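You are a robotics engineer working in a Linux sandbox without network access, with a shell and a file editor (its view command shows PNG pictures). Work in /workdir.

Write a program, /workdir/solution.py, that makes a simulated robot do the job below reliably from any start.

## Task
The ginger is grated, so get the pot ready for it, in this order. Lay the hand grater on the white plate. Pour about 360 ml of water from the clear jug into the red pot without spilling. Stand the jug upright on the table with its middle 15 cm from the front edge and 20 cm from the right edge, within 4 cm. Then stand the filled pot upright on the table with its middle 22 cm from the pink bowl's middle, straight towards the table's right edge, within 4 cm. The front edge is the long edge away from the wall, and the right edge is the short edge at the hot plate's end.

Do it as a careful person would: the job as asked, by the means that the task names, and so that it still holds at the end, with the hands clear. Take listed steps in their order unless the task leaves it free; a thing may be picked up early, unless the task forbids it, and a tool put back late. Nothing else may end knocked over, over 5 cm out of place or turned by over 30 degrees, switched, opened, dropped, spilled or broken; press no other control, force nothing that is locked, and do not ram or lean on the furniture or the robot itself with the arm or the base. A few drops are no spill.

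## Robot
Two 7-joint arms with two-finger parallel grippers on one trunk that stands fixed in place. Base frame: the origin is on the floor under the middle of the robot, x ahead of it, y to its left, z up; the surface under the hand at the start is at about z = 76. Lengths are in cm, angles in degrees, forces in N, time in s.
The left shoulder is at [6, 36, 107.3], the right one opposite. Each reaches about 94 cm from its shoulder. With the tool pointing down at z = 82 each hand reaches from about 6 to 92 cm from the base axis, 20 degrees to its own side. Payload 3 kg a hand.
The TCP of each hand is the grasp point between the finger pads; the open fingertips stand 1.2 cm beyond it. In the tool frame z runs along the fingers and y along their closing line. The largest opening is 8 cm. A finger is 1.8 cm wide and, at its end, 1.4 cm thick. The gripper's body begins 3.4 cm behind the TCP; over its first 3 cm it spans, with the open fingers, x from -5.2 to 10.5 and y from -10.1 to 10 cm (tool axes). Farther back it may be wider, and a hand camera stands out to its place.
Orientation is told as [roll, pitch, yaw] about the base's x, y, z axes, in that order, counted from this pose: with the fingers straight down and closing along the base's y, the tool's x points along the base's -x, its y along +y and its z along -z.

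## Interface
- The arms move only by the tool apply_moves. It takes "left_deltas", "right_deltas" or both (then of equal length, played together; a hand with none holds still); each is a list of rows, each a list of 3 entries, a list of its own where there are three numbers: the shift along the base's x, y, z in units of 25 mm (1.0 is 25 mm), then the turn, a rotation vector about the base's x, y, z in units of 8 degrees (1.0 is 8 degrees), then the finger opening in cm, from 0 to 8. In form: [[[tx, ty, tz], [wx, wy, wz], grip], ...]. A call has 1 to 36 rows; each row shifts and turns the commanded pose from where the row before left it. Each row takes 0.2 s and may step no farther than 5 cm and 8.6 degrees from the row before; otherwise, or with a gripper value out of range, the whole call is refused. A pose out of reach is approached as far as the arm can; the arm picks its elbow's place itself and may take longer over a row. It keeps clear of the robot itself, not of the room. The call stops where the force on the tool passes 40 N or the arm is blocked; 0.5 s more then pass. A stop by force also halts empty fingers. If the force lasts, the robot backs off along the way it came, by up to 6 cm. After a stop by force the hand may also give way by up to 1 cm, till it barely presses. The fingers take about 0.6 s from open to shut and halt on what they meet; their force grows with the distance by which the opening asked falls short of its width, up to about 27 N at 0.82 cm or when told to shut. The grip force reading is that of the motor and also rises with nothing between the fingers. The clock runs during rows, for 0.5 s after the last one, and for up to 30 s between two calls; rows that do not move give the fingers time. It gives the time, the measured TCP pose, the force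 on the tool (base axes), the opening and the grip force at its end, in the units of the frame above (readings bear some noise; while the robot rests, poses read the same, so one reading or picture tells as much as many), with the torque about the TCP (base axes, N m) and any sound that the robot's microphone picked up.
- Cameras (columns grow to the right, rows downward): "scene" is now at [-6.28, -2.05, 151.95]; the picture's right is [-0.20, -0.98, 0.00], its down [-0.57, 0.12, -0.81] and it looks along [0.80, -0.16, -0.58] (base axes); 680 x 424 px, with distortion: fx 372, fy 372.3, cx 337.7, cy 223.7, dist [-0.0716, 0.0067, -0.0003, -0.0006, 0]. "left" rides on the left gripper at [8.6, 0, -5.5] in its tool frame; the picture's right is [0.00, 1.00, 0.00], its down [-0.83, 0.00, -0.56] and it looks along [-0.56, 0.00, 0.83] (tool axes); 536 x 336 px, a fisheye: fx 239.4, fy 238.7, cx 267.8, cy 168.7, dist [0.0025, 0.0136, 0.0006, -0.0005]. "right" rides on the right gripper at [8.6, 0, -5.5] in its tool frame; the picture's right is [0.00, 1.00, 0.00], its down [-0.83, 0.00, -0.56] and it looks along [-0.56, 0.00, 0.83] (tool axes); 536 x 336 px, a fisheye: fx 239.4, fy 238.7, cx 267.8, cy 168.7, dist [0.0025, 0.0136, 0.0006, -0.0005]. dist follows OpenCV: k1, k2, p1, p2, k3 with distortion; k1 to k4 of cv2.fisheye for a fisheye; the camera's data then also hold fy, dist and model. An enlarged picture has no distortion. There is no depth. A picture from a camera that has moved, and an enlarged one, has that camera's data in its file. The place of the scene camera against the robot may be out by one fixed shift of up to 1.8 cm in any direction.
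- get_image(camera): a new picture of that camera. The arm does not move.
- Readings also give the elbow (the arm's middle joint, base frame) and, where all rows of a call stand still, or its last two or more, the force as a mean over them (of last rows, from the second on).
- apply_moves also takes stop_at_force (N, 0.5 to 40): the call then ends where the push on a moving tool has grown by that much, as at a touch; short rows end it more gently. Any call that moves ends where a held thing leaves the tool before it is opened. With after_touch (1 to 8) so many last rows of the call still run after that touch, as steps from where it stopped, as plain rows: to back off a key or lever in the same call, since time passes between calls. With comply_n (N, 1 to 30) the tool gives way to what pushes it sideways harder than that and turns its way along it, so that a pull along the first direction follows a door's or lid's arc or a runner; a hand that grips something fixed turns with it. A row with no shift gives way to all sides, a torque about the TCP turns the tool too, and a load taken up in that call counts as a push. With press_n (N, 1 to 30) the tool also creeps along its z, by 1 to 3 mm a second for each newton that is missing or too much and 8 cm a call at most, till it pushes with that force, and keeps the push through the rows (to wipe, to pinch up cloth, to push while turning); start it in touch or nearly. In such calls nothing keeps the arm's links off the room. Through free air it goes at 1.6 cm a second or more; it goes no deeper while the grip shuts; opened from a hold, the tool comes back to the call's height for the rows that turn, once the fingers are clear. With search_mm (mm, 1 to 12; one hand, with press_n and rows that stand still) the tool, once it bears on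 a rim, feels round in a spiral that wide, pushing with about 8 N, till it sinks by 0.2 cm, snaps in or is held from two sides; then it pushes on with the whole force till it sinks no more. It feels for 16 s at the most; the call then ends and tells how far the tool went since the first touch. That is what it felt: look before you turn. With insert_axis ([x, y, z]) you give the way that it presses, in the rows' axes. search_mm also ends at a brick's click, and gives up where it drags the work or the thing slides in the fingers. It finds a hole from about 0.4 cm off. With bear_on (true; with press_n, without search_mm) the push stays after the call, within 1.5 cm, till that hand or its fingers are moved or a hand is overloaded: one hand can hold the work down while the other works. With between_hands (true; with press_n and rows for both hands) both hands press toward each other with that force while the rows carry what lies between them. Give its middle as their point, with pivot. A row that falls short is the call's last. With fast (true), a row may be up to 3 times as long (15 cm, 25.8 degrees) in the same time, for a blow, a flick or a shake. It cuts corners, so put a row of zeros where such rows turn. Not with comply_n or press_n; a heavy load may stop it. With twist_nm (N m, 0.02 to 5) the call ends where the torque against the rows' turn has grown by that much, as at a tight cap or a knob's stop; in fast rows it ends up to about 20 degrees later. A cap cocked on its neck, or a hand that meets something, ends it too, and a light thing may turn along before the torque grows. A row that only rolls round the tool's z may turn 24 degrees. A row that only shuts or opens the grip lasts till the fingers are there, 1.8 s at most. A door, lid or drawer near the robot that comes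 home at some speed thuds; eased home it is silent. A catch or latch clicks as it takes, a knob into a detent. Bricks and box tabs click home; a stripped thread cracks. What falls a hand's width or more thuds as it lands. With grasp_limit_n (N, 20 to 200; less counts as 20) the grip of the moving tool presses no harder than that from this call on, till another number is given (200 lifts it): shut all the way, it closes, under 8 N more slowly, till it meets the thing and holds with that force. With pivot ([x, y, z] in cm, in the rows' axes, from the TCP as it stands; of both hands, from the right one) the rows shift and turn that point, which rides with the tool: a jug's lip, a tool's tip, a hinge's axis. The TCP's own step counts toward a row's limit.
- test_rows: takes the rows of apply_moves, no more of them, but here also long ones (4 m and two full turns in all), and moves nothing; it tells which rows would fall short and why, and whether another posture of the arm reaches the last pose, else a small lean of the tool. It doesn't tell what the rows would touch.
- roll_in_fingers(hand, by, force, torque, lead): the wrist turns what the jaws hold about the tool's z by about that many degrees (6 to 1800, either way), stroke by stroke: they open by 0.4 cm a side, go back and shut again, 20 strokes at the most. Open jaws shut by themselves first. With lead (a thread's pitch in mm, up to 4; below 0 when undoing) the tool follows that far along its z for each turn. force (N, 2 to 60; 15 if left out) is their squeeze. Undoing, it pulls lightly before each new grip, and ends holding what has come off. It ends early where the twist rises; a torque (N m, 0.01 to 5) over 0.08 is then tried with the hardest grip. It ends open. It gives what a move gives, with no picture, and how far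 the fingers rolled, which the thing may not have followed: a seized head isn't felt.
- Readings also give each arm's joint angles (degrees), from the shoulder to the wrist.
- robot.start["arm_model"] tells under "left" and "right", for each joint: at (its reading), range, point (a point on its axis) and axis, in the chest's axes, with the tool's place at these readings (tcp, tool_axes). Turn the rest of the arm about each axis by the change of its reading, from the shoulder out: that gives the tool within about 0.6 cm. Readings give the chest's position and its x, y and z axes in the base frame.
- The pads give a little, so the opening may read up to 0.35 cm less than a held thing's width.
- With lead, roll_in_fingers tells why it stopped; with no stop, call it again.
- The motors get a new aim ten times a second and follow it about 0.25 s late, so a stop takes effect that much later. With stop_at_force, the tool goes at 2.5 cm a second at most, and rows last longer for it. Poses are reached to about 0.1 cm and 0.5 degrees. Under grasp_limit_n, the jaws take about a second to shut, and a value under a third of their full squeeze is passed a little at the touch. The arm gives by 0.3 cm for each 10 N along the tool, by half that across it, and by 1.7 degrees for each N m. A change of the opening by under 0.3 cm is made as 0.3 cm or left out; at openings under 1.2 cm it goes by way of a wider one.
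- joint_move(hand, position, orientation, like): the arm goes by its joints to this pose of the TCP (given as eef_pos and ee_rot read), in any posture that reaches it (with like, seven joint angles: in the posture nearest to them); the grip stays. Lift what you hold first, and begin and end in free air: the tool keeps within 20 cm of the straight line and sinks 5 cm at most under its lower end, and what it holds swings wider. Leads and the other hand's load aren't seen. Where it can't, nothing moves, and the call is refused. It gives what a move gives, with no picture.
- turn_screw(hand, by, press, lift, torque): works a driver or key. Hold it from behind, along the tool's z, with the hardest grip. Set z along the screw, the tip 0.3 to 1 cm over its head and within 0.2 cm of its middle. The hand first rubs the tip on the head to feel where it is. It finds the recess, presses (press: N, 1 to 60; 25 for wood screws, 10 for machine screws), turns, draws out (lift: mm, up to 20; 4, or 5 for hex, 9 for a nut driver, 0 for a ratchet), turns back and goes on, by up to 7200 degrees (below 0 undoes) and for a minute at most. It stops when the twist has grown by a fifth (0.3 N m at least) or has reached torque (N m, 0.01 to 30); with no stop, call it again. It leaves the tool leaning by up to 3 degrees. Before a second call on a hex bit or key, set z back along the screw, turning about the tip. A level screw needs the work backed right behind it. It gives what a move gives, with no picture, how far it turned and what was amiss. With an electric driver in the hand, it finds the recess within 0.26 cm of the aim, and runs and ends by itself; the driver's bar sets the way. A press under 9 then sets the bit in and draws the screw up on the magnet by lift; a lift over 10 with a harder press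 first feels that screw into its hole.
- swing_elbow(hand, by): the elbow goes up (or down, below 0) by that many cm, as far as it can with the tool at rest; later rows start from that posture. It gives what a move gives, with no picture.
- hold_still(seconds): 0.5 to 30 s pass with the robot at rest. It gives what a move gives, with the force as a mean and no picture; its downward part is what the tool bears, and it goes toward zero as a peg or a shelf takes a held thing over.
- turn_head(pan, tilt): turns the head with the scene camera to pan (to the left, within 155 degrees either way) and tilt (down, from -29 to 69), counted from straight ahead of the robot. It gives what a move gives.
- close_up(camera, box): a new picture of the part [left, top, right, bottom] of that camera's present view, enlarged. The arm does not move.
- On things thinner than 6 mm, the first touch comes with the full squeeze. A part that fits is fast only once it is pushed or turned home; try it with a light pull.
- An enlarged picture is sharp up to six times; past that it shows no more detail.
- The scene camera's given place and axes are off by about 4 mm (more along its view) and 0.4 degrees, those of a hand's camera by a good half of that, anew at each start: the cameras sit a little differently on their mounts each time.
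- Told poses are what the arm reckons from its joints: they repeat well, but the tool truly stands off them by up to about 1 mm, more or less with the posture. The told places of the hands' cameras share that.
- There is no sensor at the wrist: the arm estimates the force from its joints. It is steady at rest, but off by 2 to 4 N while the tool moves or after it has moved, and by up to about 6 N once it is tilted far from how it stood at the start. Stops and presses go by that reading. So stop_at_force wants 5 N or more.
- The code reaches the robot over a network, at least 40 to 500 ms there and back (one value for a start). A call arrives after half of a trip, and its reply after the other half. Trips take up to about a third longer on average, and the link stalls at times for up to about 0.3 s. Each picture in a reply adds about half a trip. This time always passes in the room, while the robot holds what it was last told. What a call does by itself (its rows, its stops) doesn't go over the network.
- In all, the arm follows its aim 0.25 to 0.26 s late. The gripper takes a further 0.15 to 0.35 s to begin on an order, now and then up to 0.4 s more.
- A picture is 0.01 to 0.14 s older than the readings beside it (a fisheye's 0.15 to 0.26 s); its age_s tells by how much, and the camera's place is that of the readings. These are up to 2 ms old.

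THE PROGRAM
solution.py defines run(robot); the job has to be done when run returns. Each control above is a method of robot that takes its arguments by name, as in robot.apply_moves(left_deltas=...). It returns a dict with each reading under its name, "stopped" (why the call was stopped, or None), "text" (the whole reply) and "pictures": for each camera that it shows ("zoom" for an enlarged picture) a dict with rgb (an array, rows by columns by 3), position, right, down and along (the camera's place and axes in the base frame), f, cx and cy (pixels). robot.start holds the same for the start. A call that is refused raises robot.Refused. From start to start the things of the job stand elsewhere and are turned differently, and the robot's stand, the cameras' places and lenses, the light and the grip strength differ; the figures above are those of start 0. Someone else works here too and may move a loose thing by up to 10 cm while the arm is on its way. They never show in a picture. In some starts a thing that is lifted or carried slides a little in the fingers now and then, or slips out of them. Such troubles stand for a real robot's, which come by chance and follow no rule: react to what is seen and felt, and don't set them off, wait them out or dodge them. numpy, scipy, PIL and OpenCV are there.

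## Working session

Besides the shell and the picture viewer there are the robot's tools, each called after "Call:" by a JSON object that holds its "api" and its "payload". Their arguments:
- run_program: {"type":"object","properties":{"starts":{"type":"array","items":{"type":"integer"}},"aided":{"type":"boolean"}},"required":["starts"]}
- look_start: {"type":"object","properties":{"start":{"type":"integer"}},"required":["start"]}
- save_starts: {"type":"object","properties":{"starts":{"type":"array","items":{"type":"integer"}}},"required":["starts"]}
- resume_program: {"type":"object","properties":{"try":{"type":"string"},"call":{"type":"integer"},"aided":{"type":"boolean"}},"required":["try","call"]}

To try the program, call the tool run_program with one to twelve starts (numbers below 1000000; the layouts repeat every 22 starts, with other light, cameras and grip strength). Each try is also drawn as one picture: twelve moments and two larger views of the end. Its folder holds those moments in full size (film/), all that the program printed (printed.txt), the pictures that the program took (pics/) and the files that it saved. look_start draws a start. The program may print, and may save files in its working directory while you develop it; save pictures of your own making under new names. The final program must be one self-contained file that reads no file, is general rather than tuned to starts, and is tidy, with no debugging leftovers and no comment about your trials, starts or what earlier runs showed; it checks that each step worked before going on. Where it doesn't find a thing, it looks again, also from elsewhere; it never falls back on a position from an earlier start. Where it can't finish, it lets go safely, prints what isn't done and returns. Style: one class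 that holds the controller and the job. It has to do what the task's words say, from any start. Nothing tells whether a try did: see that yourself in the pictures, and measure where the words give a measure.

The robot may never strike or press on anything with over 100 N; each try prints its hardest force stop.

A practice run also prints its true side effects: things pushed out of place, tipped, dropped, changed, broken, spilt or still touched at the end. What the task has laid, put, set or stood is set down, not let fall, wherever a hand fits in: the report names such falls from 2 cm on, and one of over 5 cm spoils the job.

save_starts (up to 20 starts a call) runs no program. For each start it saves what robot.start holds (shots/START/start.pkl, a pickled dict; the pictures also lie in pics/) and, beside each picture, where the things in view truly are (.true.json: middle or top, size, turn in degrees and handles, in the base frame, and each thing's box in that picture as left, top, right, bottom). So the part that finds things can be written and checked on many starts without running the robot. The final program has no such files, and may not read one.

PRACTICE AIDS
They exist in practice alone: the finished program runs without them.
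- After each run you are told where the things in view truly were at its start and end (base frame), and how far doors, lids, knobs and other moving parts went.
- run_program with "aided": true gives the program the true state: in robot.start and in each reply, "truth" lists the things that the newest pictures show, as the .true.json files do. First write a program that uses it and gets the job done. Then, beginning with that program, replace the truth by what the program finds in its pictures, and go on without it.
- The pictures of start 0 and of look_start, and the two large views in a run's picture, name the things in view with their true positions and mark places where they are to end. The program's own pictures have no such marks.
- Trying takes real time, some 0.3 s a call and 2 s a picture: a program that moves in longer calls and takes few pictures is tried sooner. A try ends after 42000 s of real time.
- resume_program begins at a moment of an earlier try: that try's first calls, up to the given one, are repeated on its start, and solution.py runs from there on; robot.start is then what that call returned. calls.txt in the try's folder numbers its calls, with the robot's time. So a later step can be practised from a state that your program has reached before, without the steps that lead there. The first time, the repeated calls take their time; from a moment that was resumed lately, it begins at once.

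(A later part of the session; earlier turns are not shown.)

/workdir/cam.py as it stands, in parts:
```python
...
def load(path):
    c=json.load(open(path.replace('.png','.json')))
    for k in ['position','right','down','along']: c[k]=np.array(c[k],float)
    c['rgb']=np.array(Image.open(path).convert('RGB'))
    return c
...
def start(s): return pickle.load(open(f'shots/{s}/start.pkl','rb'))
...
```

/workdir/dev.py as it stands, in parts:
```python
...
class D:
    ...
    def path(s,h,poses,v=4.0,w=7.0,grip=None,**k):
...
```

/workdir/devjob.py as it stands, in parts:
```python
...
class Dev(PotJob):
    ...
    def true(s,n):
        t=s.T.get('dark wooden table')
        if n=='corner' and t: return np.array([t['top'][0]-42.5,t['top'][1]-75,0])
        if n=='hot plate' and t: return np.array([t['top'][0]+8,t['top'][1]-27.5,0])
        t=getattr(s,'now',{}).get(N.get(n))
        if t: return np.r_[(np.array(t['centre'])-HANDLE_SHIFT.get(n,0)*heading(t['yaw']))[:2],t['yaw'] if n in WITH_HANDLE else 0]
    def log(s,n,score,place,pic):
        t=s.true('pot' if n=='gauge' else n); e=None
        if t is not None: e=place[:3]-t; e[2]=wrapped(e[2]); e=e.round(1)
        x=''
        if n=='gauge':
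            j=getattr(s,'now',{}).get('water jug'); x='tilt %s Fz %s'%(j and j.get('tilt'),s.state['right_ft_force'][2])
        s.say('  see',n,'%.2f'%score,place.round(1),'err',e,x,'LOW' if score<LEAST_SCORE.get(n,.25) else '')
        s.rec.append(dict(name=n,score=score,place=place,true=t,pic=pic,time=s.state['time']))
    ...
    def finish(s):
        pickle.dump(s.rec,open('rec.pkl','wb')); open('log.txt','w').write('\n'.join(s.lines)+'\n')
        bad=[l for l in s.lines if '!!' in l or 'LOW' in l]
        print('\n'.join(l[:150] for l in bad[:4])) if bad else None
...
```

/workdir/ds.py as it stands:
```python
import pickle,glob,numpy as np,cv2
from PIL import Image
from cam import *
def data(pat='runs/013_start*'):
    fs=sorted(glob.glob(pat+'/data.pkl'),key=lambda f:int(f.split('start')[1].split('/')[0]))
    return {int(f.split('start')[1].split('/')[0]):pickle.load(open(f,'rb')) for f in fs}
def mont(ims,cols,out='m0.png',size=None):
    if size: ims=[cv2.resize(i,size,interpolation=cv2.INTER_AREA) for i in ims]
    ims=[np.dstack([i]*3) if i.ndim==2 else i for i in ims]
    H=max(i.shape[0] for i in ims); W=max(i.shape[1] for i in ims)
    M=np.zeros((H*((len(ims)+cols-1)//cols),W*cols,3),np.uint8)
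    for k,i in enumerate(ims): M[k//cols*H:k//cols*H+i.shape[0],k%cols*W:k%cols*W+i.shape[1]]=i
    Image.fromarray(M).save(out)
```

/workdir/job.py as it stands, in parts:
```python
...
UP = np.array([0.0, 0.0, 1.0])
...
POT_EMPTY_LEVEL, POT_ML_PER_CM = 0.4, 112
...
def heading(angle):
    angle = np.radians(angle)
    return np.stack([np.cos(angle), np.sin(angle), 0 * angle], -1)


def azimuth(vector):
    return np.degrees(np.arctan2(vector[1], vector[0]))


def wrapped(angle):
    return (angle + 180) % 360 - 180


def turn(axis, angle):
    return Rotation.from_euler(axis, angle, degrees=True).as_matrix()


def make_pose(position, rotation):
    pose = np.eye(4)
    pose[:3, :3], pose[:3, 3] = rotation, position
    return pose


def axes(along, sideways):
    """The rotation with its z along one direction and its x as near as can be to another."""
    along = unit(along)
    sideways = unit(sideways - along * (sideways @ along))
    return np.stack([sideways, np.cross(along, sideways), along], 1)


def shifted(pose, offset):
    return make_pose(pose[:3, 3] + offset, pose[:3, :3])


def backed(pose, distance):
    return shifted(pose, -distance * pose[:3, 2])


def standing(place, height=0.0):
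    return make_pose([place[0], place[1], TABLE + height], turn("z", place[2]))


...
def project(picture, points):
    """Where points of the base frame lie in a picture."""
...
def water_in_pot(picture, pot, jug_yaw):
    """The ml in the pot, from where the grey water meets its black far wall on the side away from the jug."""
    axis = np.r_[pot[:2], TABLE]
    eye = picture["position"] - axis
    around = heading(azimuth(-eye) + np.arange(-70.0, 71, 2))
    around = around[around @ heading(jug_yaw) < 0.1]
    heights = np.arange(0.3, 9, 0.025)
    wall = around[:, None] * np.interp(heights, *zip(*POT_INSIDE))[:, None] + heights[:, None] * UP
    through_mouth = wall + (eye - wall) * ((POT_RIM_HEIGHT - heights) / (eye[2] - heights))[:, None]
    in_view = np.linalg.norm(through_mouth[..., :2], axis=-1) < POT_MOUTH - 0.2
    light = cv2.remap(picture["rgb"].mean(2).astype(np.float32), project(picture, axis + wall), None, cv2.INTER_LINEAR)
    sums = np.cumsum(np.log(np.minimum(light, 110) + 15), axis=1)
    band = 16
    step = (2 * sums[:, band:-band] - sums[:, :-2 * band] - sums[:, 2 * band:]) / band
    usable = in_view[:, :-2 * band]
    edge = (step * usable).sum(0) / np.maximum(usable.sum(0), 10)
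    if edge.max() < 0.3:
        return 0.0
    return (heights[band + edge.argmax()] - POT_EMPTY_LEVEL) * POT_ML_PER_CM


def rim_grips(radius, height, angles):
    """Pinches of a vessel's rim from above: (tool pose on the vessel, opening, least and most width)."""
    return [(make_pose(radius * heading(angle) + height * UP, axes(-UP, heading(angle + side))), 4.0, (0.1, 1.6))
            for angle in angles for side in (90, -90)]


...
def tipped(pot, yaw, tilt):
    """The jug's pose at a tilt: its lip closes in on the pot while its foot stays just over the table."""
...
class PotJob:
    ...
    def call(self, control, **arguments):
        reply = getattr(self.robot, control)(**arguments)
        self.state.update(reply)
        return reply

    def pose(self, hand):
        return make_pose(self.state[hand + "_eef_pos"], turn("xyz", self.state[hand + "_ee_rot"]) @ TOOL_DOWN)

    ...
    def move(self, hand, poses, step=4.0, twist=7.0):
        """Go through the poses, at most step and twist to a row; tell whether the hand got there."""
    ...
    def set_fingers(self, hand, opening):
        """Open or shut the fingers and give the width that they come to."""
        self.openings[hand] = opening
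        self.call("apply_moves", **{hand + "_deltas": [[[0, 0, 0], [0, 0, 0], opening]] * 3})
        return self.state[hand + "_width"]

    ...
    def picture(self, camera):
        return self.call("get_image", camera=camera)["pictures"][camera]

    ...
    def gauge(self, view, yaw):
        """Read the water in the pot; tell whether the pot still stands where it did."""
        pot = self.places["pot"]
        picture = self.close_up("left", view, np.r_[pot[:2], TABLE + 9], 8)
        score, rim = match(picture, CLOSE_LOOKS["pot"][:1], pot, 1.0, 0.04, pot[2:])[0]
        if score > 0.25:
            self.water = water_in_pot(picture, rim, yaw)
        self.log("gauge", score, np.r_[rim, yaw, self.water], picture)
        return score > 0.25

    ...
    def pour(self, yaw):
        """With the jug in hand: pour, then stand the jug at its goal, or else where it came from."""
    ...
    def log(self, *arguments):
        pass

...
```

View /workdir/m0.png

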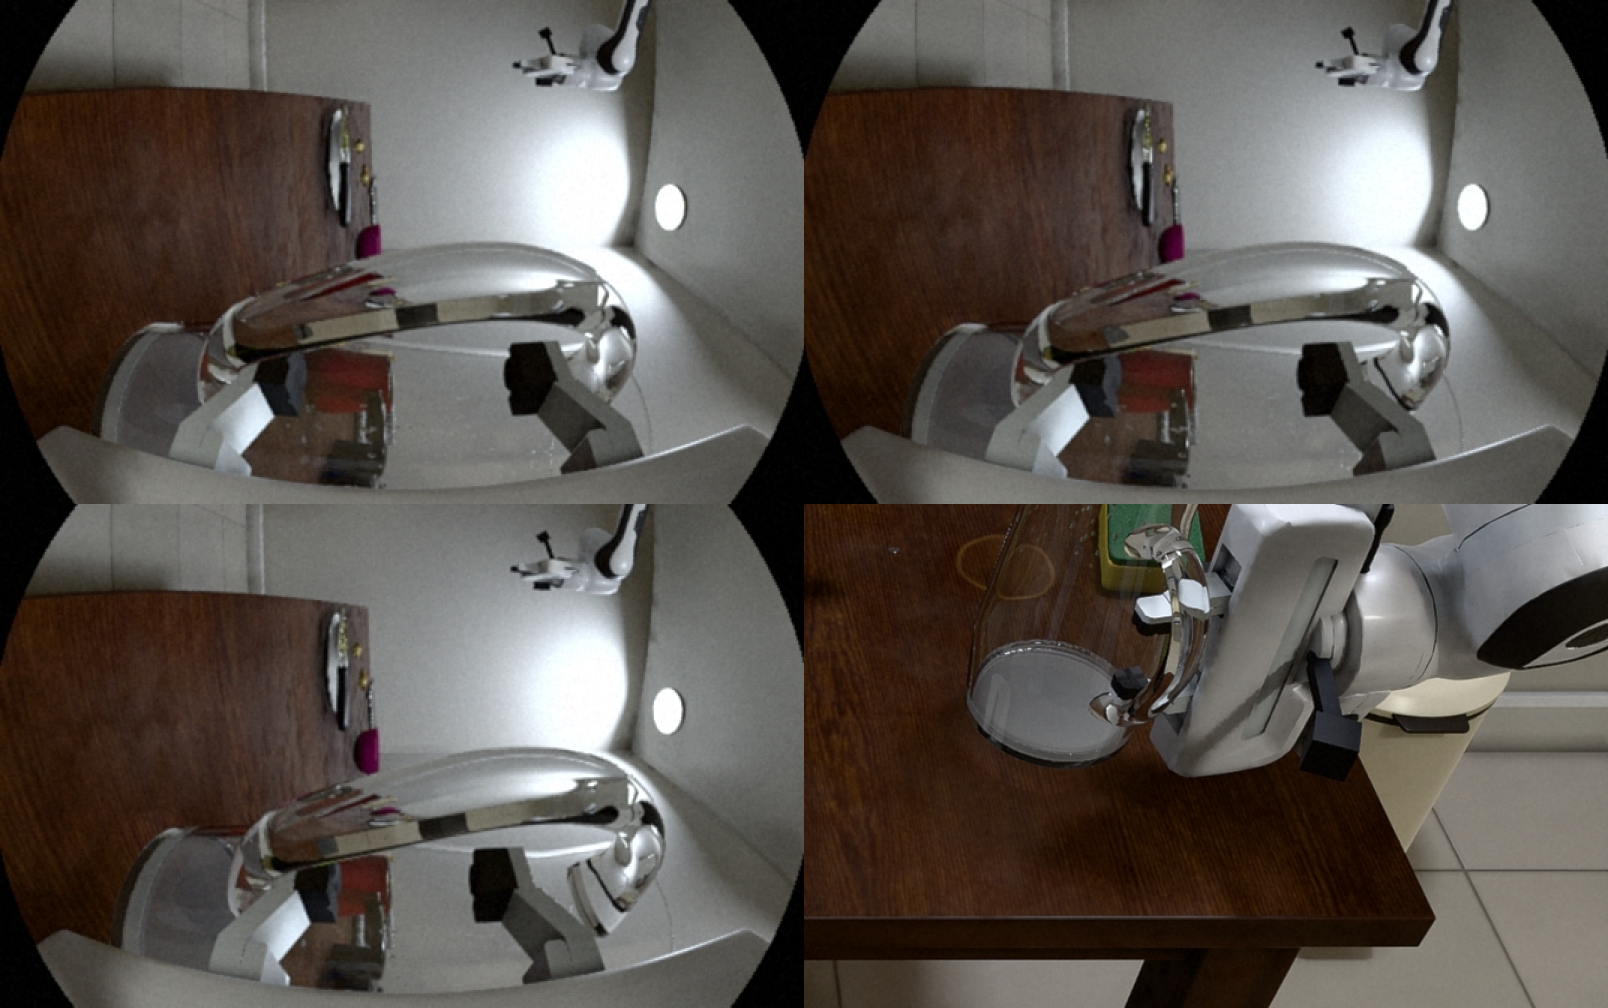

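```bash
cd /workdir && cat > probe.py <<'E'
import pickle,numpy as np
from job import *
from devjob import Dev
def attach(robot,cls=Dev):
    st=robot.start
    base=pickle.load(open('/workdir/shots/0/start.pkl','rb'))
    for k in ('arm_model','chest position'): st.setdefault(k,base[k])
    if 'right_eef_pos' not in st or 'left_eef_pos' not in st:
        st.update(robot.hold_still(seconds=0.5))
    return cls(robot)
def jugstate(d,tag=''):
    p=d.robot.get_image(camera='scene')
    j=[t for t in p['truth'] if 'jug' in t['name']][0]
    s=d.state
    print(tag,'tcp',s['right_eef_pos'],'w',s['right_width'],'F',s['right_ft_force'],'T',s['right_torque'],'jug',j['centre'],j['yaw'],j.get('tilt'),j['foot_top_z'][0])
E
cat > solution.py <<'E'
import sys; sys.path.insert(0,'/workdir')
from probe import *
def run(robot):
    d=attach(robot); jugstate(d,'start')
    tool=d.pose('right'); w=d.state['right_width']; d.loaded['right']=True; d.aims['right']=tool
    down=-np.sign(tool[2,1])   # sign of tool y that points down
    finger=np.array([0,down*(w/2+1.2),0])
    pivot=tool[:3,3]+tool[:3,:3]@finger
    def at(open_,roll,rise=0):
        R=tool[:3,:3]@turn('z',roll)
        return make_pose(pivot+rise*UP-R@np.array([0,down*(open_/2+1.2),0]),R)
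    print(tool.round(2))
    for g in (6,5,4,3):
        d.openings['right']=g; d.move('right',[at(g,0)],step=0.25)
    jugstate(d,'closed')
    for roll in (6,12,0,-6,-12,0):
        d.move('right',[at(3,roll)],twist=2); jugstate(d,'roll %d'%roll)
    d.move('right',[at(3,0,1.5)],step=.5); jugstate(d,'up')
    print(d.lines)
E
cat devjob.py | head -3; cat dev.py | head -20
```

```text
import job, pickle, numpy as np, time
from job import *
N={'plate':'side plate','bowl':'pink plastic bowl','grater':'hand grater','pot':'red milk pot','jug':'water jug'}
import numpy as np, cv2
from scipy.spatial.transform import Rotation as Rot
import sys; sys.path.insert(0,'/workdir')
from cam import proj, ray, hit
R0=np.diag([-1.,1,-1])
def Rof(rpy): return Rot.from_euler('xyz',rpy,degrees=True).as_matrix()@R0
def rpyof(R): return Rot.from_matrix(R@R0).as_euler('xyz',degrees=True)
def rv(v): return Rot.from_rotvec(np.radians(v)).as_matrix()
def frame(z,x):
    z=np.array(z,float); z/=np.linalg.norm(z); x=np.array(x,float); x-=z*(x@z); x/=np.linalg.norm(x)
    return np.stack([x,np.cross(z,x),z],1)
def u(a): return np.array([np.cos(np.radians(a)),np.sin(np.radians(a)),0])
Z=np.array([0,0,1.])
CAM=np.array([8.6,0,-5.5]); CA=np.array([-0.56,0,0.83])
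class D:
    def __init__(s,robot):
        s.r=robot; s.st=dict(robot.start); s.grip={'left':8,'right':8}
        if 'left_eef_pos' not in s.st: s.upd(robot.hold_still(seconds=0.5))
        for h in s.grip:
            if s.st[h+'_width']<7 and s.st[h+'_finger_force']>5: s.grip[h]=0
```

Call:
{"api": "resume_program", "payload": {"try": "015_start4", "call": 118, "aided": true}}

```text
start 4: the program ran to its end; ended at 211 s after 20 calls; force stops 0; side effects: jug is still touched; picture: runs/019_start4/film.png
truly, at the start (base frame, cm): hand grater middle [83.4, 17.8, 76.9], turned 147.0 degrees; side plate middle [59.3, 21.1, 76.9], turned 91.0 degrees; water jug middle [59.9, -22.0, 86.5], turned -171.0 degrees; red milk pot middle [81.6, -8.6, 81.3], turned -98.0 degrees; dark wooden table top [90.5, 25.0, 76.0], turned -90.0 degrees
truly, at the end (base frame, cm): hand grater middle [59.5, 21.0, 78.4], turned 147.0 degrees; side plate middle [59.3, 21.1, 76.9], turned 91.0 degrees; water jug middle [61.7, -30.2, 88.4], turned -165.0 degrees; red milk pot middle [81.6, -8.6, 81.3], turned -98.0 degrees; dark wooden table top [90.5, 25.0, 76.0], turned -90.0 degrees; sponge middle [82.5, -41.0, 77.6]; right hot plate heat dial middle [97.8, -37.0, 80.3], turned to 210.0 degrees (shut 210.0, open 0.0); left hot plate heat dial middle [97.8, -14.0, 80.3], turned to 210.0 degrees (shut 210.0, open 0.0)
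truly, parts that move: right hot plate heat dial turns from 210 (shut) to 0 (open) degrees: 210 at the start, 210 to 210 on the way, 210 at the end; left hot plate heat dial turns from 210 (shut) to 0 (open) degrees: 210 at the start, 210 to 210 on the way, 210 at the end
start tcp [58.02, -31.85, 88.77] w 7.13 F [-2.2, -4.4, -3.0] T [-0.22, -0.09, -0.13] jug [62.1, -30.3, 86.7] -167.0 2 75.9
[[ -0.98  -0.    -0.19  58.02]
 [ -0.19  -0.     0.98 -31.85]
 [ -0.     1.    -0.    88.77]
 [  0.     0.     0.     1.  ]]
closed tcp [58.06, -31.81, 86.57] w 3.08 F [-0.5, -5.2, -6.5] T [-0.19, -0.26, -0.07] jug [62.0, -30.2, 86.6] -166.0 1 76.0
roll 6 tcp [58.43, -31.77, 86.87] w 3.01 F [2.7, -4.8, 1.2] T [-0.04, -1.06, -0.26] jug [62.3, -30.2, 86.8] -166.0 2 75.9
roll 12 tcp [58.76, -31.77, 87.07] w 2.93 F [-0.6, -7.1, 7.9] T [0.17, -1.56, -0.37] jug [62.4, -30.2, 86.9] -165.0 3 75.9
roll 0 tcp [58.02, -31.85, 86.54] w 3.06 F [1.1, -4.4, -10.7] T [-0.17, 0.33, -0.08] jug [61.7, -30.3, 86.9] -165.0 5 75.6
roll -6 tcp [57.71, -31.92, 86.52] w 3.06 F [-1.9, -4.3, -11.0] T [0.01, 0.43, -0.29] jug [61.3, -30.3, 87.3] -165.0 11 75.3
roll -12 tcp [57.46, -31.92, 86.48] w 3.06 F [0.3, -5.7, -10.2] T [-0.09, 0.29, -0.01] jug [61.0, -30.3, 87.6] -165.0 17 74.9
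roll 0 tcp [58.03, -31.76, 86.52] w 3.06 F [-1.2, -4.4, -8.9] T [-0.26, 0.26, -0.07] jug [61.7, -30.2, 86.9] -165.0 5 75.6
up tcp [58.03, -31.84, 88.0] w 3.06 F [0.6, -3.8, -10.3] T [-0.08, 0.38, -0.17] jug [61.7, -30.2, 88.4] -165.0 5 77.1
[]
```

```bash
cd /workdir && cat >> probe.py <<'E'
def fill(d,start):
    import json
    p=d.robot.get_image(camera='scene')
    T={t['name']:t for t in p['truth']}
    for t in d.robot.start.get('truth',[]): T.setdefault(t['name'],t)
    s0=json.load(open('/workdir/shots/%d/pics/000_scene.true.json'%start)) if False else None
    d.T.update(T); d.now=dict(T)
    for n in ('corner','hot plate','plate','bowl','grater','pot','jug'):
        t=d.true(n)
        if t is not None: d.places[n]=t
    print(d.places.keys())
E
cat > solution.py <<'E'
import sys; sys.path.insert(0,'/workdir')
from probe import *
class P(Dev):
    def move(s,h,poses,**k):
        ok=super().move(h,poses,**k)
        if h=='right':
            j=s.now.get('water jug'); t=s.pose('right')@np.linalg.inv(JUG_HOLD)
            s.say('w',s.state['right_width'],'tilt %.1f'%np.degrees(np.arccos(t[2,2])),'yaw %.1f'%azimuth(np.cross(t[:3,1],UP)),j and (j['yaw'],j.get('tilt')))
        return ok
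    def leave_jug(s):
        jugstate(s,'down'); s.set_fingers('right',4.0); jugstate(s,'closed')
def run(robot):
    d=attach(robot,P); fill(d,4)
    d.places['jug']=np.array([62.3,-21.5,189.5]); d.places.setdefault('bowl',np.array([85.3,45.6,0]))
    d.loaded['right']=True; d.aims['right']=standing(d.places['jug'])@JUG_HOLD
    d.set_fingers('right',LIM)
    d.pour(190)
    print('\n'.join(l for l in d.lines if ' w ' in l or 'fing' in l))
LIM=8.0
E
```

```text
(no output)
```

Call:
{"api": "resume_program", "payload": {"try": "015_start4", "call": 64, "aided": true}}

```text
start 4: the program ran to its end; ended at 179 s after 37 calls; force stops 0; side effects: jug is still touched; picture: runs/020_start4/film.png
truly, at the start (base frame, cm): hand grater middle [83.4, 17.8, 76.9], turned 147.0 degrees; side plate middle [59.3, 21.1, 76.9], turned 91.0 degrees; water jug middle [59.9, -22.0, 86.5], turned -171.0 degrees; red milk pot middle [81.6, -8.6, 81.3], turned -98.0 degrees; dark wooden table top [90.5, 25.0, 76.0], turned -90.0 degrees
truly, at the end (base frame, cm): hand grater middle [59.5, 21.0, 78.4], turned 147.0 degrees; side plate middle [59.3, 21.1, 76.9], turned 91.0 degrees; water jug middle [59.3, -22.0, 86.5], turned -173.0 degrees; red milk pot middle [81.6, -8.6, 81.3], turned -98.0 degrees; dark wooden table top [90.5, 25.0, 76.0], turned -90.0 degrees; sponge middle [82.5, -41.0, 77.6]; left hot plate heat dial middle [97.8, -14.0, 80.3], turned to 210.0 degrees (shut 210.0, open 0.0)
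truly, parts that move: left hot plate heat dial turns from 210 (shut) to 0 (open) degrees: 210 at the start, 210 to 210 on the way, 210 at the end; dial turns from 0 (shut) to 355 (open) degrees: 0 at the start, 0 to 0 on the way, 0 at the end; right hot plate heat dial turns from 210 (shut) to 0 (open) degrees: 210 at the start, 210 to 210 on the way, 210 at the end
dict_keys(['corner', 'hot plate', 'plate', 'grater', 'pot', 'jug'])
down tcp [55.24, -22.93, 88.93] w 6.64 F [-4.8, -5.0, 1.3] T [-0.2, -0.29, -0.12] jug [59.6, -22.0, 86.7] -174.0 1 75.9
closed tcp [55.3, -22.89, 88.66] w 3.98 F [-1.0, -3.5, 1.2] T [-0.05, -0.23, -0.04] jug [59.3, -22.0, 86.5] -173.0 0 76.0
  123   fingers right 8.0 -> 6.64 F [1.6, -4.0, 0.6]
  133 w 6.64 tilt 1.2 yaw -170.5 (-173.0, 3)
  137 w 6.64 tilt 1.1 yaw -170.0 (-173.0, 3)
  141 w 6.64 tilt 44.8 yaw -169.8 (-174.0, 47)
  143 w 6.64 tilt 48.0 yaw -169.8 (-174.0, 50)
  145 w 6.64 tilt 50.6 yaw -169.9 (-175.0, 53)
  147 w 6.64 tilt 53.6 yaw -169.9 (-175.0, 56)
  149 w 6.64 tilt 56.6 yaw -169.9 (-175.0, 59)
  151 w 6.64 tilt 59.7 yaw -169.8 (-176.0, 62)
  153 w 6.64 tilt 62.4 yaw -170.1 (-177.0, 65)
  155 w 6.64 tilt 65.4 yaw -170.1 (-178.0, 68)
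  157 w 6.64 tilt 68.3 yaw -170.0 (-178.0, 70)
  159 w 6.64 tilt 71.2 yaw -169.9 (180.0, 73)
  161 w 6.64 tilt 74.1 yaw -169.8 (179.0, 76)
  167 w 6.64 tilt 0.8 yaw -170.0 (-173.0, 3)
  175 w 6.64 tilt 0.8 yaw -170.5 (-173.0, 3)
  178 w 6.64 tilt 1.0 yaw -170.6 (-174.0, 1)
  179   fingers right 4.0 -> 3.98 F [-1.0, -3.5, 1.2]
```

```bash
cd /workdir && sed -i 's/if score > 0.25:/if score > 0.15:/; s/return score > 0.25/return score > 0.15/' job.py && sed -i "s/if ' w ' in l or 'fing' in l/if ' w ' in l or 'fing' in l or 'gauge' in l/" solution.py && python - <<'E'
import re
s=open('/workdir/solution.py').read()
s=s.replace("    print('\\n'.join(l for l in d.lines if ' w ' in l or 'fing' in l or 'gauge' in l))","    d.finish(); print('\\n'.join(l for l in d.lines if ' w ' in l or 'fing' in l))")
open('/workdir/solution.py','w').write(s)
print(s)
E
```

```text
import sys; sys.path.insert(0,'/workdir')
from probe import *
class P(Dev):
    def move(s,h,poses,**k):
        ok=super().move(h,poses,**k)
        if h=='right':
            j=s.now.get('water jug'); t=s.pose('right')@np.linalg.inv(JUG_HOLD)
            s.say('w',s.state['right_width'],'tilt %.1f'%np.degrees(np.arccos(t[2,2])),'yaw %.1f'%azimuth(np.cross(t[:3,1],UP)),j and (j['yaw'],j.get('tilt')))
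        return ok
    def leave_jug(s):
        jugstate(s,'down'); s.set_fingers('right',4.0); jugstate(s,'closed')
def run(robot):
    d=attach(robot,P); fill(d,4)
    d.places['jug']=np.array([62.3,-21.5,189.5]); d.places.setdefault('bowl',np.array([85.3,45.6,0]))
    d.loaded['right']=True; d.aims['right']=standing(d.places['jug'])@JUG_HOLD
    d.set_fingers('right',LIM)
    d.pour(190)
    d.finish(); print('\n'.join(l for l in d.lines if ' w ' in l or 'fing' in l))
LIM=8.0
```

Call:
{"api": "resume_program", "payload": {"try": "015_start4", "call": 64, "aided": true}}

```text
start 4: the program ran to its end; ended at 180 s after 37 calls; force stops 0; side effects: none; picture: runs/021_start4/film.png
truly, at the start (base frame, cm): hand grater middle [83.4, 17.8, 76.9], turned 147.0 degrees; side plate middle [59.3, 21.1, 76.9], turned 91.0 degrees; water jug middle [59.9, -22.0, 86.5], turned -171.0 degrees; red milk pot middle [81.6, -8.6, 81.3], turned -98.0 degrees; dark wooden table top [90.5, 25.0, 76.0], turned -90.0 degrees
truly, at the end (base frame, cm): hand grater middle [59.5, 21.0, 78.4], turned 147.0 degrees; side plate middle [59.3, 21.1, 76.9], turned 91.0 degrees; water jug middle [59.3, -21.9, 86.5], turned -173.0 degrees; red milk pot middle [81.6, -8.6, 81.3], turned -98.0 degrees; dark wooden table top [90.5, 25.0, 76.0], turned -90.0 degrees; sponge middle [82.5, -41.0, 77.6]; left hot plate heat dial middle [97.8, -14.0, 80.3], turned to 210.0 degrees (shut 210.0, open 0.0)
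truly, parts that move: left hot plate heat dial turns from 210 (shut) to 0 (open) degrees: 210 at the start, 210 to 210 on the way, 210 at the end
dict_keys(['corner', 'hot plate', 'plate', 'grater', 'pot', 'jug'])
down tcp [55.19, -22.89, 88.99] w 6.64 F [-5.7, -5.5, 2.7] T [-0.35, -0.36, -0.23] jug [59.5, -22.0, 86.7] -173.0 2 75.9
closed tcp [55.31, -22.87, 88.7] w 3.98 F [-0.1, -4.0, 0.1] T [-0.11, -0.16, 0.01] jug [59.3, -21.9, 86.5] -173.0 0 76.0
  161   see gauge 0.22 [ 82.6  -2.1 262.5 190.  420. ] err [0.1 0.3 0.5] tilt 76 Fz -13.1 LOW
  123   fingers right 8.0 -> 6.64 F [1.4, -3.9, 0.7]
  133 w 6.64 tilt 1.2 yaw -170.5 (-173.0, 4)
  137 w 6.64 tilt 1.2 yaw -169.9 (-173.0, 4)
  141 w 6.64 tilt 45.2 yaw -170.1 (-174.0, 47)
  143 w 6.64 tilt 47.9 yaw -170.2 (-175.0, 50)
  145 w 6.64 tilt 50.6 yaw -169.9 (-175.0, 53)
  147 w 6.64 tilt 53.7 yaw -169.9 (-175.0, 56)
  149 w 6.64 tilt 56.6 yaw -169.9 (-176.0, 59)
  151 w 6.64 tilt 59.7 yaw -169.9 (-176.0, 62)
  153 w 6.64 tilt 62.4 yaw -169.8 (-177.0, 65)
  155 w 6.64 tilt 65.3 yaw -169.8 (-178.0, 67)
  157 w 6.64 tilt 68.0 yaw -169.8 (-178.0, 70)
  159 w 6.64 tilt 70.9 yaw -170.3 (179.0, 73)
  161 w 6.64 tilt 73.9 yaw -170.2 (179.0, 76)
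  167 w 6.64 tilt 0.9 yaw -170.2 (-173.0, 3)
  175 w 6.64 tilt 1.0 yaw -170.2 (-173.0, 3)
  178 w 6.64 tilt 0.9 yaw -170.3 (-173.0, 2)
  180   fingers right 4.0 -> 3.98 F [-0.1, -4.0, 0.1]
```

```bash
cd /workdir && python - <<'E'
from ds import *
r=[x for x in pickle.load(open('runs/021_start4/rec.pkl','rb')) if x['name']=='gauge']
q=[x for x in pickle.load(open('runs/015_start4/rec.pkl','rb')) if x['name']=='gauge']
sel=r[-3:]+[q[i] for i in (10,11,12,15,-3,-2,-1)]
print([round(x['place'][4]) for x in sel], sel[0]['pic']['rgb'].shape)
mont([x['pic']['rgb'] for x in sel],5,'m0.png',(380,380))
E
```

```text
[0, 420, 64, 0, 42, 120, 269, 344, 400, 367] (536, 536, 3)
```

View /workdir/m0.png

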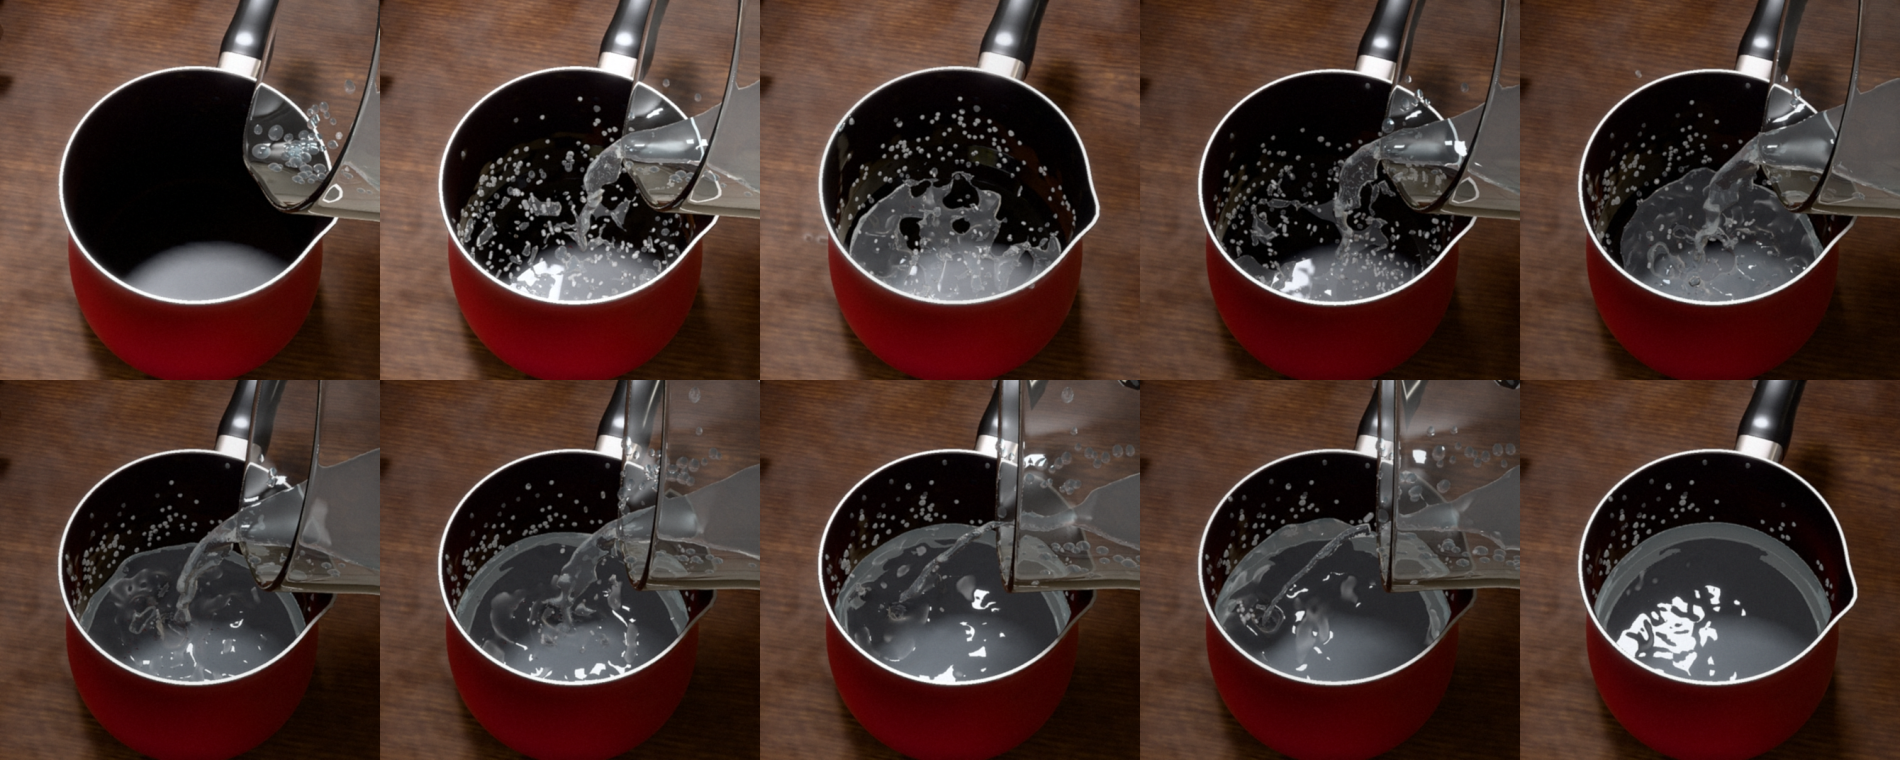

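```bash
cd /workdir && python - <<'E'
s=open('job.py').read()
old=s[s.index("    light = cv2.remap(picture[\"rgb\"].mean(2)"):s.index("def rim_grips")]
new='''    drop = round(0.6 * picture["f"] / np.linalg.norm(eye)) | 1
    without_drops = cv2.morphologyEx(cv2.GaussianBlur(picture["rgb"].mean(2).astype(np.float32), (0, 0), 1),
                                     cv2.MORPH_OPEN, cv2.getStructuringElement(cv2.MORPH_ELLIPSE, (drop, drop)))
    light = cv2.remap(without_drops, project(picture, axis + wall), None, cv2.INTER_LINEAR)
    sums = np.cumsum(np.log(np.minimum(light, 110) + 15), axis=1)
    band = 12
    steps = (2 * sums[:, band:-band] - sums[:, :-2 * band] - sums[:, 2 * band:]) / band * in_view[:, :-2 * band]
    wet = steps.max(1) > 0.35
    if wet.mean() < 0.4:
        return 0.0
    return max(0.0, (np.median(heights[band + steps[wet].argmax(1)]) - POT_EMPTY_LEVEL) * POT_ML_PER_CM)


'''
s=s.replace(old,new); open('job.py','w').write(s)
E
cat > gz.py <<'E'
import sys,pickle,glob,numpy as np,job
for f in sorted(glob.glob(sys.argv[1]+'/rec.pkl')):
    r=[x for x in pickle.load(open(f,'rb')) if x['name']=='gauge']
    if r: print(f.split('/')[1],' '.join('%d'%job.water_in_pot(x['pic'],x['place'][:3],x['place'][3]) for x in r))
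E
python gz.py 'runs/0[12]*'; sed -i "s/if ' w ' in l or 'fing' in l/if ' w ' in l and 'w 6.64' not in l or 'fing' in l/" solution.py
```

```text
015_start4 0 0 0 0 0 0 0 0 0 0 0 49 120 187 232 282 299 319 333 341 347 389 375
021_start4 0 0 0 0 0 0 0 0 0 0 333 67
```

Call:
{"api": "resume_program", "payload": {"try": "015_start4", "call": 64, "aided": true}}

```text
start 4: the program ran to its end; ended at 198 s after 57 calls; force stops 0; side effects: jug is still touched; picture: runs/022_start4/film.png
truly, at the start (base frame, cm): hand grater middle [83.4, 17.8, 76.9], turned 147.0 degrees; side plate middle [59.3, 21.1, 76.9], turned 91.0 degrees; water jug middle [59.9, -22.0, 86.5], turned -171.0 degrees; red milk pot middle [81.6, -8.6, 81.3], turned -98.0 degrees; dark wooden table top [90.5, 25.0, 76.0], turned -90.0 degrees
truly, at the end (base frame, cm): hand grater middle [59.5, 21.0, 78.4], turned 147.0 degrees; side plate middle [59.3, 21.1, 76.9], turned 91.0 degrees; water jug middle [61.6, -30.7, 87.8], turned -166.0 degrees; red milk pot middle [81.6, -8.6, 81.3], turned -98.0 degrees; dark wooden table top [90.5, 25.0, 76.0], turned -90.0 degrees; sponge middle [82.5, -41.0, 77.6]; right hot plate heat dial middle [97.8, -37.0, 80.3], turned to 210.0 degrees (shut 210.0, open 0.0); left hot plate heat dial middle [97.8, -14.0, 80.3], turned to 210.0 degrees (shut 210.0, open 0.0)
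truly, parts that move: left hot plate heat dial turns from 210 (shut) to 0 (open) degrees: 210 at the start, 210 to 210 on the way, 210 at the end; right hot plate heat dial turns from 210 (shut) to 0 (open) degrees: 210 at the start, 210 to 210 on the way, 210 at the end
dict_keys(['corner', 'hot plate', 'plate', 'grater', 'pot', 'jug'])
down tcp [57.57, -32.25, 88.75] w 7.13 F [-3.5, -3.3, -2.2] T [-0.03, -0.17, -0.13] jug [61.6, -30.7, 86.7] -166.0 2 75.9
closed tcp [57.66, -32.29, 88.47] w 4.19 F [1.3, -3.4, -10.0] T [-0.07, 0.37, 0.05] jug [61.6, -30.7, 87.8] -166.0 2 77.0
  161   see gauge 0.25 [ 82.6  -2.1 262.  190.  271.6] err [0.1 0.3 0. ] tilt 76 Fz -12.4 LOW
  162   see gauge 0.23 [ 82.6  -2.1 262.  190.   70. ] err [0.1 0.3 0. ] tilt 77 Fz -12.7 LOW
  164   see gauge 0.22 [ 82.6  -2.1 262.  190.   72.8] err [0.1 0.3 0. ] tilt 80 Fz -12.6 LOW
  166   see gauge 0.20 [ 82.6  -2.1 262.  190.  137.2] err [0.1 0.3 0. ] tilt 83 Fz -12.7 LOW
  123   fingers right 8.0 -> 6.64 F [1.4, -3.9, 0.7]
  172 w 6.68 tilt 85.6 yaw -169.9 (138.0, 88)
  173 w 6.71 tilt 86.4 yaw -169.9 (127.0, 88)
  174 w 6.71 tilt 86.7 yaw -169.9 (123.0, 89)
  175 w 6.73 tilt 87.7 yaw -169.9 (104.0, 90)
  183 w 7.15 tilt 0.6 yaw -169.9 (-177.0, 2)
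  193 w 7.13 tilt 0.5 yaw -159.7 (-166.0, 3)
  195 w 7.13 tilt 0.4 yaw -159.7 (-166.0, 2)
  198   fingers right 4.0 -> 4.19 F [1.3, -3.4, -10.0]
```

```bash
cd /workdir && sed -i "s/^LIM=8.0/LIM=6.7/; s/ and 'w 6.64' not in l//" solution.py && sed -i "s/LEAST_SCORE.get(n,.25)/LEAST_SCORE.get(n,.15)/" devjob.py && tail -3 solution.py
```

```text
    d.pour(190)
    d.finish(); print('\n'.join(l for l in d.lines if ' w ' in l or 'fing' in l))
LIM=6.7
```

Call:
{"api": "resume_program", "payload": {"try": "015_start4", "call": 64, "aided": true}}

```text
start 4: the program ran to its end; ended at 196 s after 55 calls; force stops 0; side effects: none; picture: runs/023_start4/film.png
truly, at the start (base frame, cm): hand grater middle [83.4, 17.8, 76.9], turned 147.0 degrees; side plate middle [59.3, 21.1, 76.9], turned 91.0 degrees; water jug middle [59.9, -22.0, 86.5], turned -171.0 degrees; red milk pot middle [81.6, -8.6, 81.3], turned -98.0 degrees; dark wooden table top [90.5, 25.0, 76.0], turned -90.0 degrees
truly, at the end (base frame, cm): hand grater middle [59.5, 21.0, 78.4], turned 147.0 degrees; side plate middle [59.3, 21.1, 76.9], turned 91.0 degrees; water jug middle [61.4, -30.5, 86.5], turned -164.0 degrees; red milk pot middle [81.6, -8.6, 81.3], turned -98.0 degrees; dark wooden table top [90.5, 25.0, 76.0], turned -90.0 degrees; sponge middle [82.5, -41.0, 77.6]; right hot plate heat dial middle [97.8, -37.0, 80.3], turned to 210.0 degrees (shut 210.0, open 0.0)
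truly, parts that move: left hot plate heat dial turns from 210 (shut) to 0 (open) degrees: 210 at the start, 210 to 210 on the way, 210 at the end; right hot plate heat dial turns from 210 (shut) to 0 (open) degrees: 210 at the start, 210 to 210 on the way, 210 at the end
dict_keys(['corner', 'hot plate', 'plate', 'grater', 'pot', 'jug'])
down tcp [57.48, -32.23, 88.87] w 6.66 F [-3.0, -4.5, 1.7] T [0.17, -0.6, 0.05] jug [61.6, -30.5, 86.6] -164.0 1 76.0
closed tcp [57.52, -32.19, 88.7] w 3.96 F [0.5, -3.3, -1.2] T [-0.02, -0.12, -0.07] jug [61.4, -30.5, 86.5] -164.0 0 76.0
  123   fingers right 6.7 -> 6.64 F [1.4, -3.9, 0.7]
  132 w 6.64 tilt 1.2 yaw -170.5 (-173.0, 3)
  137 w 6.64 tilt 1.2 yaw -170.1 (-173.0, 3)
  141 w 6.64 tilt 44.9 yaw -169.8 (-174.0, 47)
  143 w 6.64 tilt 48.0 yaw -169.9 (-174.0, 50)
  145 w 6.64 tilt 50.9 yaw -169.9 (-175.0, 53)
  147 w 6.64 tilt 53.8 yaw -169.9 (-175.0, 56)
  149 w 6.64 tilt 56.7 yaw -169.9 (-175.0, 59)
  151 w 6.64 tilt 59.3 yaw -169.8 (-176.0, 61)
  153 w 6.64 tilt 62.4 yaw -169.8 (-177.0, 65)
  155 w 6.64 tilt 65.2 yaw -169.8 (-178.0, 67)
  157 w 6.64 tilt 68.3 yaw -170.3 (-179.0, 70)
  159 w 6.64 tilt 71.2 yaw -170.2 (179.0, 73)
  161 w 6.64 tilt 74.1 yaw -170.1 (178.0, 76)
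  162 w 6.64 tilt 74.5 yaw -170.1 (178.0, 77)
  164 w 6.64 tilt 77.4 yaw -170.1 (174.0, 80)
  166 w 6.64 tilt 79.6 yaw -170.0 (171.0, 82)
  168 w 6.64 tilt 81.6 yaw -169.9 (163.0, 84)
  169 w 6.64 tilt 83.1 yaw -169.9 (158.0, 85)
  170 w 6.64 tilt 84.2 yaw -169.9 (151.0, 86)
  172 w 6.64 tilt 85.4 yaw -169.9 (137.0, 88)
  173 w 6.17 tilt 86.2 yaw -170.0 (55.0, 92)
  174 w 6.17 tilt 86.7 yaw -169.9 (56.0, 93)
  182 w 6.35 tilt 0.5 yaw -170.1 (-174.0, 8)
  192 w 6.34 tilt 0.5 yaw -160.0 (-164.0, 8)
  194 w 6.66 tilt 1.2 yaw -159.9 (-164.0, 1)
  196   fingers right 4.0 -> 3.96 F [0.5, -3.3, -1.2]
```

```bash
cd /workdir && cat > solution.py <<'E'
import sys; sys.path.insert(0,'/workdir')
from probe import *
def jug(d):
    p=d.robot.get_image(camera='right')
    return [t for t in p['truth'] if 'jug' in t['name']][0]
def run(robot):
    d=attach(robot); fill(d,4)
    place=np.array([62.3,-21.5,189.5]); pot=d.places['pot']
    d.loaded['right']=True; d.aims['right']=standing(place)@JUG_HOLD
    for n,(lim,top) in enumerate(((6.9,87),(7.0,87),(6.8,87),(6.9,100))):
        out=[]
        def note(tag):
            j=jug(d); t=d.pose('right')@np.linalg.inv(JUG_HOLD)
            rel=(np.linalg.inv(t)@np.r_[j['centre'],1])[:3]
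            out.append('%s w%.2f sag%.0f y%.1f'%(tag,d.state['right_width'],j.get('tilt',0)-np.degrees(np.arccos(min(1,t[2,2]))),rel[1]))
        if n:
            j=jug(d); place=np.r_[(np.array(j['centre'])-2.45*heading(j['yaw']))[:2],j['yaw']%360]
            tool=standing(place)@JUG_HOLD; d.loaded['right']=False
            d.move('right',[shifted(tool,0.3*heading(place[2]))],step=.5); d.openings['right']=lim; d.move('right',[tool],step=.1); d.loaded['right']=True
        d.set_fingers('right',lim); note('take')
        beside=np.r_[tipped(pot,190,0)[:2,3],190]
        route=d.route('jug',place,beside,wrapped(190-place[2]),2.6)
        d.move('right',route[1:2]@JUG_HOLD,step=.4); d.move('right',route[2:-1]@JUG_HOLD,step=1.3,twist=3); note('up')
        T=lambda *a:[tipped(pot,190,t)@JUG_HOLD for t in a]
        d.move('right',T(0,15,30,45,60,70),step=1.5,twist=3)
        for t in (80,84,87,92,96,100):
            if t<=top: d.move('right',T(t),step=.3,twist=.4); note(str(t))
        d.call('hold_still',seconds=4); note('held')
        d.move('right',T(*np.linspace(top,0,10)[1:]),step=1.5,twist=3); note('right')
        d.move('right',[standing(beside)@JUG_HOLD],step=.3); note('down')
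        d.set_fingers('right',4.0); j=jug(d)
        print(lim,' | '.join(out),'released foot',j['foot_top_z'][0],'Fz',d.state['right_ft_force'][2])
        if j['foot_top_z'][0]>76.2: break
E
```

```text
(no output)
```

Call:
{"api": "resume_program", "payload": {"try": "015_start4", "call": 64, "aided": true}}

```text
start 4: the program ran to its end; ended at 203 s after 44 calls; force stops 0; side effects: jug is still touched; picture: runs/024_start4/film.png
truly, at the start (base frame, cm): hand grater middle [83.4, 17.8, 76.9], turned 147.0 degrees; side plate middle [59.3, 21.1, 76.9], turned 91.0 degrees; water jug middle [59.9, -22.0, 86.5], turned -171.0 degrees; red milk pot middle [81.6, -8.6, 81.3], turned -98.0 degrees; dark wooden table top [90.5, 25.0, 76.0], turned -90.0 degrees
truly, at the end (base frame, cm): hand grater middle [59.5, 21.0, 78.4], turned 147.0 degrees; side plate middle [59.3, 21.1, 76.9], turned 91.0 degrees; water jug middle [61.6, -6.3, 87.5], turned -173.0 degrees; red milk pot middle [81.6, -8.6, 81.3], turned -98.0 degrees; dark wooden table top [90.5, 25.0, 76.0], turned -90.0 degrees; left hot plate heat dial middle [97.8, -14.0, 80.3], turned to 210.0 degrees (shut 210.0, open 0.0); sponge middle [82.5, -41.0, 77.6]
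truly, parts that move: left hot plate heat dial turns from 210 (shut) to 0 (open) degrees: 210 at the start, 210 to 210 on the way, 210 at the end; dial turns from 0 (shut) to 355 (open) degrees: 0 at the start, 0 to 0 on the way, 0 at the end; right hot plate heat dial turns from 210 (shut) to 0 (open) degrees: 210 at the start, 210 to 210 on the way, 210 at the end
dict_keys(['corner', 'hot plate', 'plate', 'grater', 'pot', 'jug'])
6.9 take w6.64 sag-1 y0.0 | up w6.64 sag3 y0.1 | 80 w6.64 sag2 y0.1 | 84 w6.64 sag2 y0.0 | 87 w6.64 sag2 y0.1 | held w6.68 sag2 y0.1 | right w6.73 sag3 y0.1 | down w6.71 sag1 y0.2 released foot 76.0 Fz -0.3
7.0 take w6.37 sag-1 y-0.0 | up w6.66 sag2 y-0.1 | 80 w6.84 sag3 y-0.1 | 84 w6.82 sag3 y0.1 | 87 w6.82 sag3 y0.0 | held w6.86 sag3 y0.1 | right w6.73 sag3 y0.0 | down w6.73 sag1 y0.0 released foot 76.4 Fz -11.6
```

```bash
cd /workdir && cat > hook.py <<'E'
from probe import *
def jug(d):
    p=d.robot.get_image(camera='right')
    return [t for t in p['truth'] if 'jug' in t['name']][0]
def hold(r,z,roll,ang=-99,back=0.3):
    return backed(make_pose([r,0,z],turn('y',roll)@axes(heading(ang),heading(0))),back)
def cycles(robot,tests,start=4):
    d=attach(robot); fill(d,start); d.openings['right']=4.0
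    pot=d.places['pot']
    for n,(H,lim,top) in enumerate(tests):
        out=[]
        def note(tag):
            j=jug(d); t=d.pose('right')@np.linalg.inv(H)
            rel=(np.linalg.inv(t)@np.r_[j['centre'],1])[:3]-[2.45,0,10.5]
            out.append('%s w%.2f s%.0f (%.1f %.1f %.1f)'%(tag,d.state['right_width'],j.get('tilt',0)-np.degrees(np.arccos(min(1,t[2,2]))),*rel))
        j=jug(d); place=np.r_[(np.array(j['centre'])-2.45*heading(j['yaw']))[:2],j['yaw']%360]
        d.loaded['right']=False
        d.move('right',[standing(place)@H],step=.5,twist=2); d.loaded['right']=True
        d.set_fingers('right',lim); note('take')
        beside=np.r_[tipped(pot,190,0)[:2,3],190]
        route=d.route('jug',place,beside,wrapped(190-place[2]),2.6)
        d.move('right',route[1:2]@H,step=.3); d.move('right',route[2:-1]@H,step=1.3,twist=3); note('up')
        T=lambda *a:[tipped(pot,190,t)@H for t in a]
        d.move('right',T(0,15,30,45),step=1.5,twist=3); note('45')
        d.move('right',T(60,70),step=1.5,twist=2); note('70')
        for t in (80,86,92,100):
            if t<=top: d.move('right',T(t),step=.3,twist=.4); note(str(t))
        d.move('right',T(*np.linspace(top,0,10)[1:]),step=1.5,twist=3); note('right')
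        d.move('right',[standing(beside,0.7)@H],step=.3); note('low')
        d.openings['right']=lim
        for g in np.linspace(lim,3.5,7)[1:]: d.openings['right']=g; d.move('right',[standing(beside,0.7)@H])
        note('rel'); j=jug(d)
        print(n,' | '.join(out),'foot',j['foot_top_z'][0],'Fz',d.state['right_ft_force'][2],d.lines and [l for l in d.lines if '!!' in l])
        if j['foot_top_z'][0]>76.2: break
E
cat > solution.py <<'E'
import sys; sys.path.insert(0,'/workdir')
from hook import *
def run(robot):
    cycles(robot,[(hold(7.4,12.9,5),6.0,86),(hold(7.4,12.9,5),5.5,86),(hold(7.4,12.9,8),5.8,100)])
E
```

```text
(no output)
```

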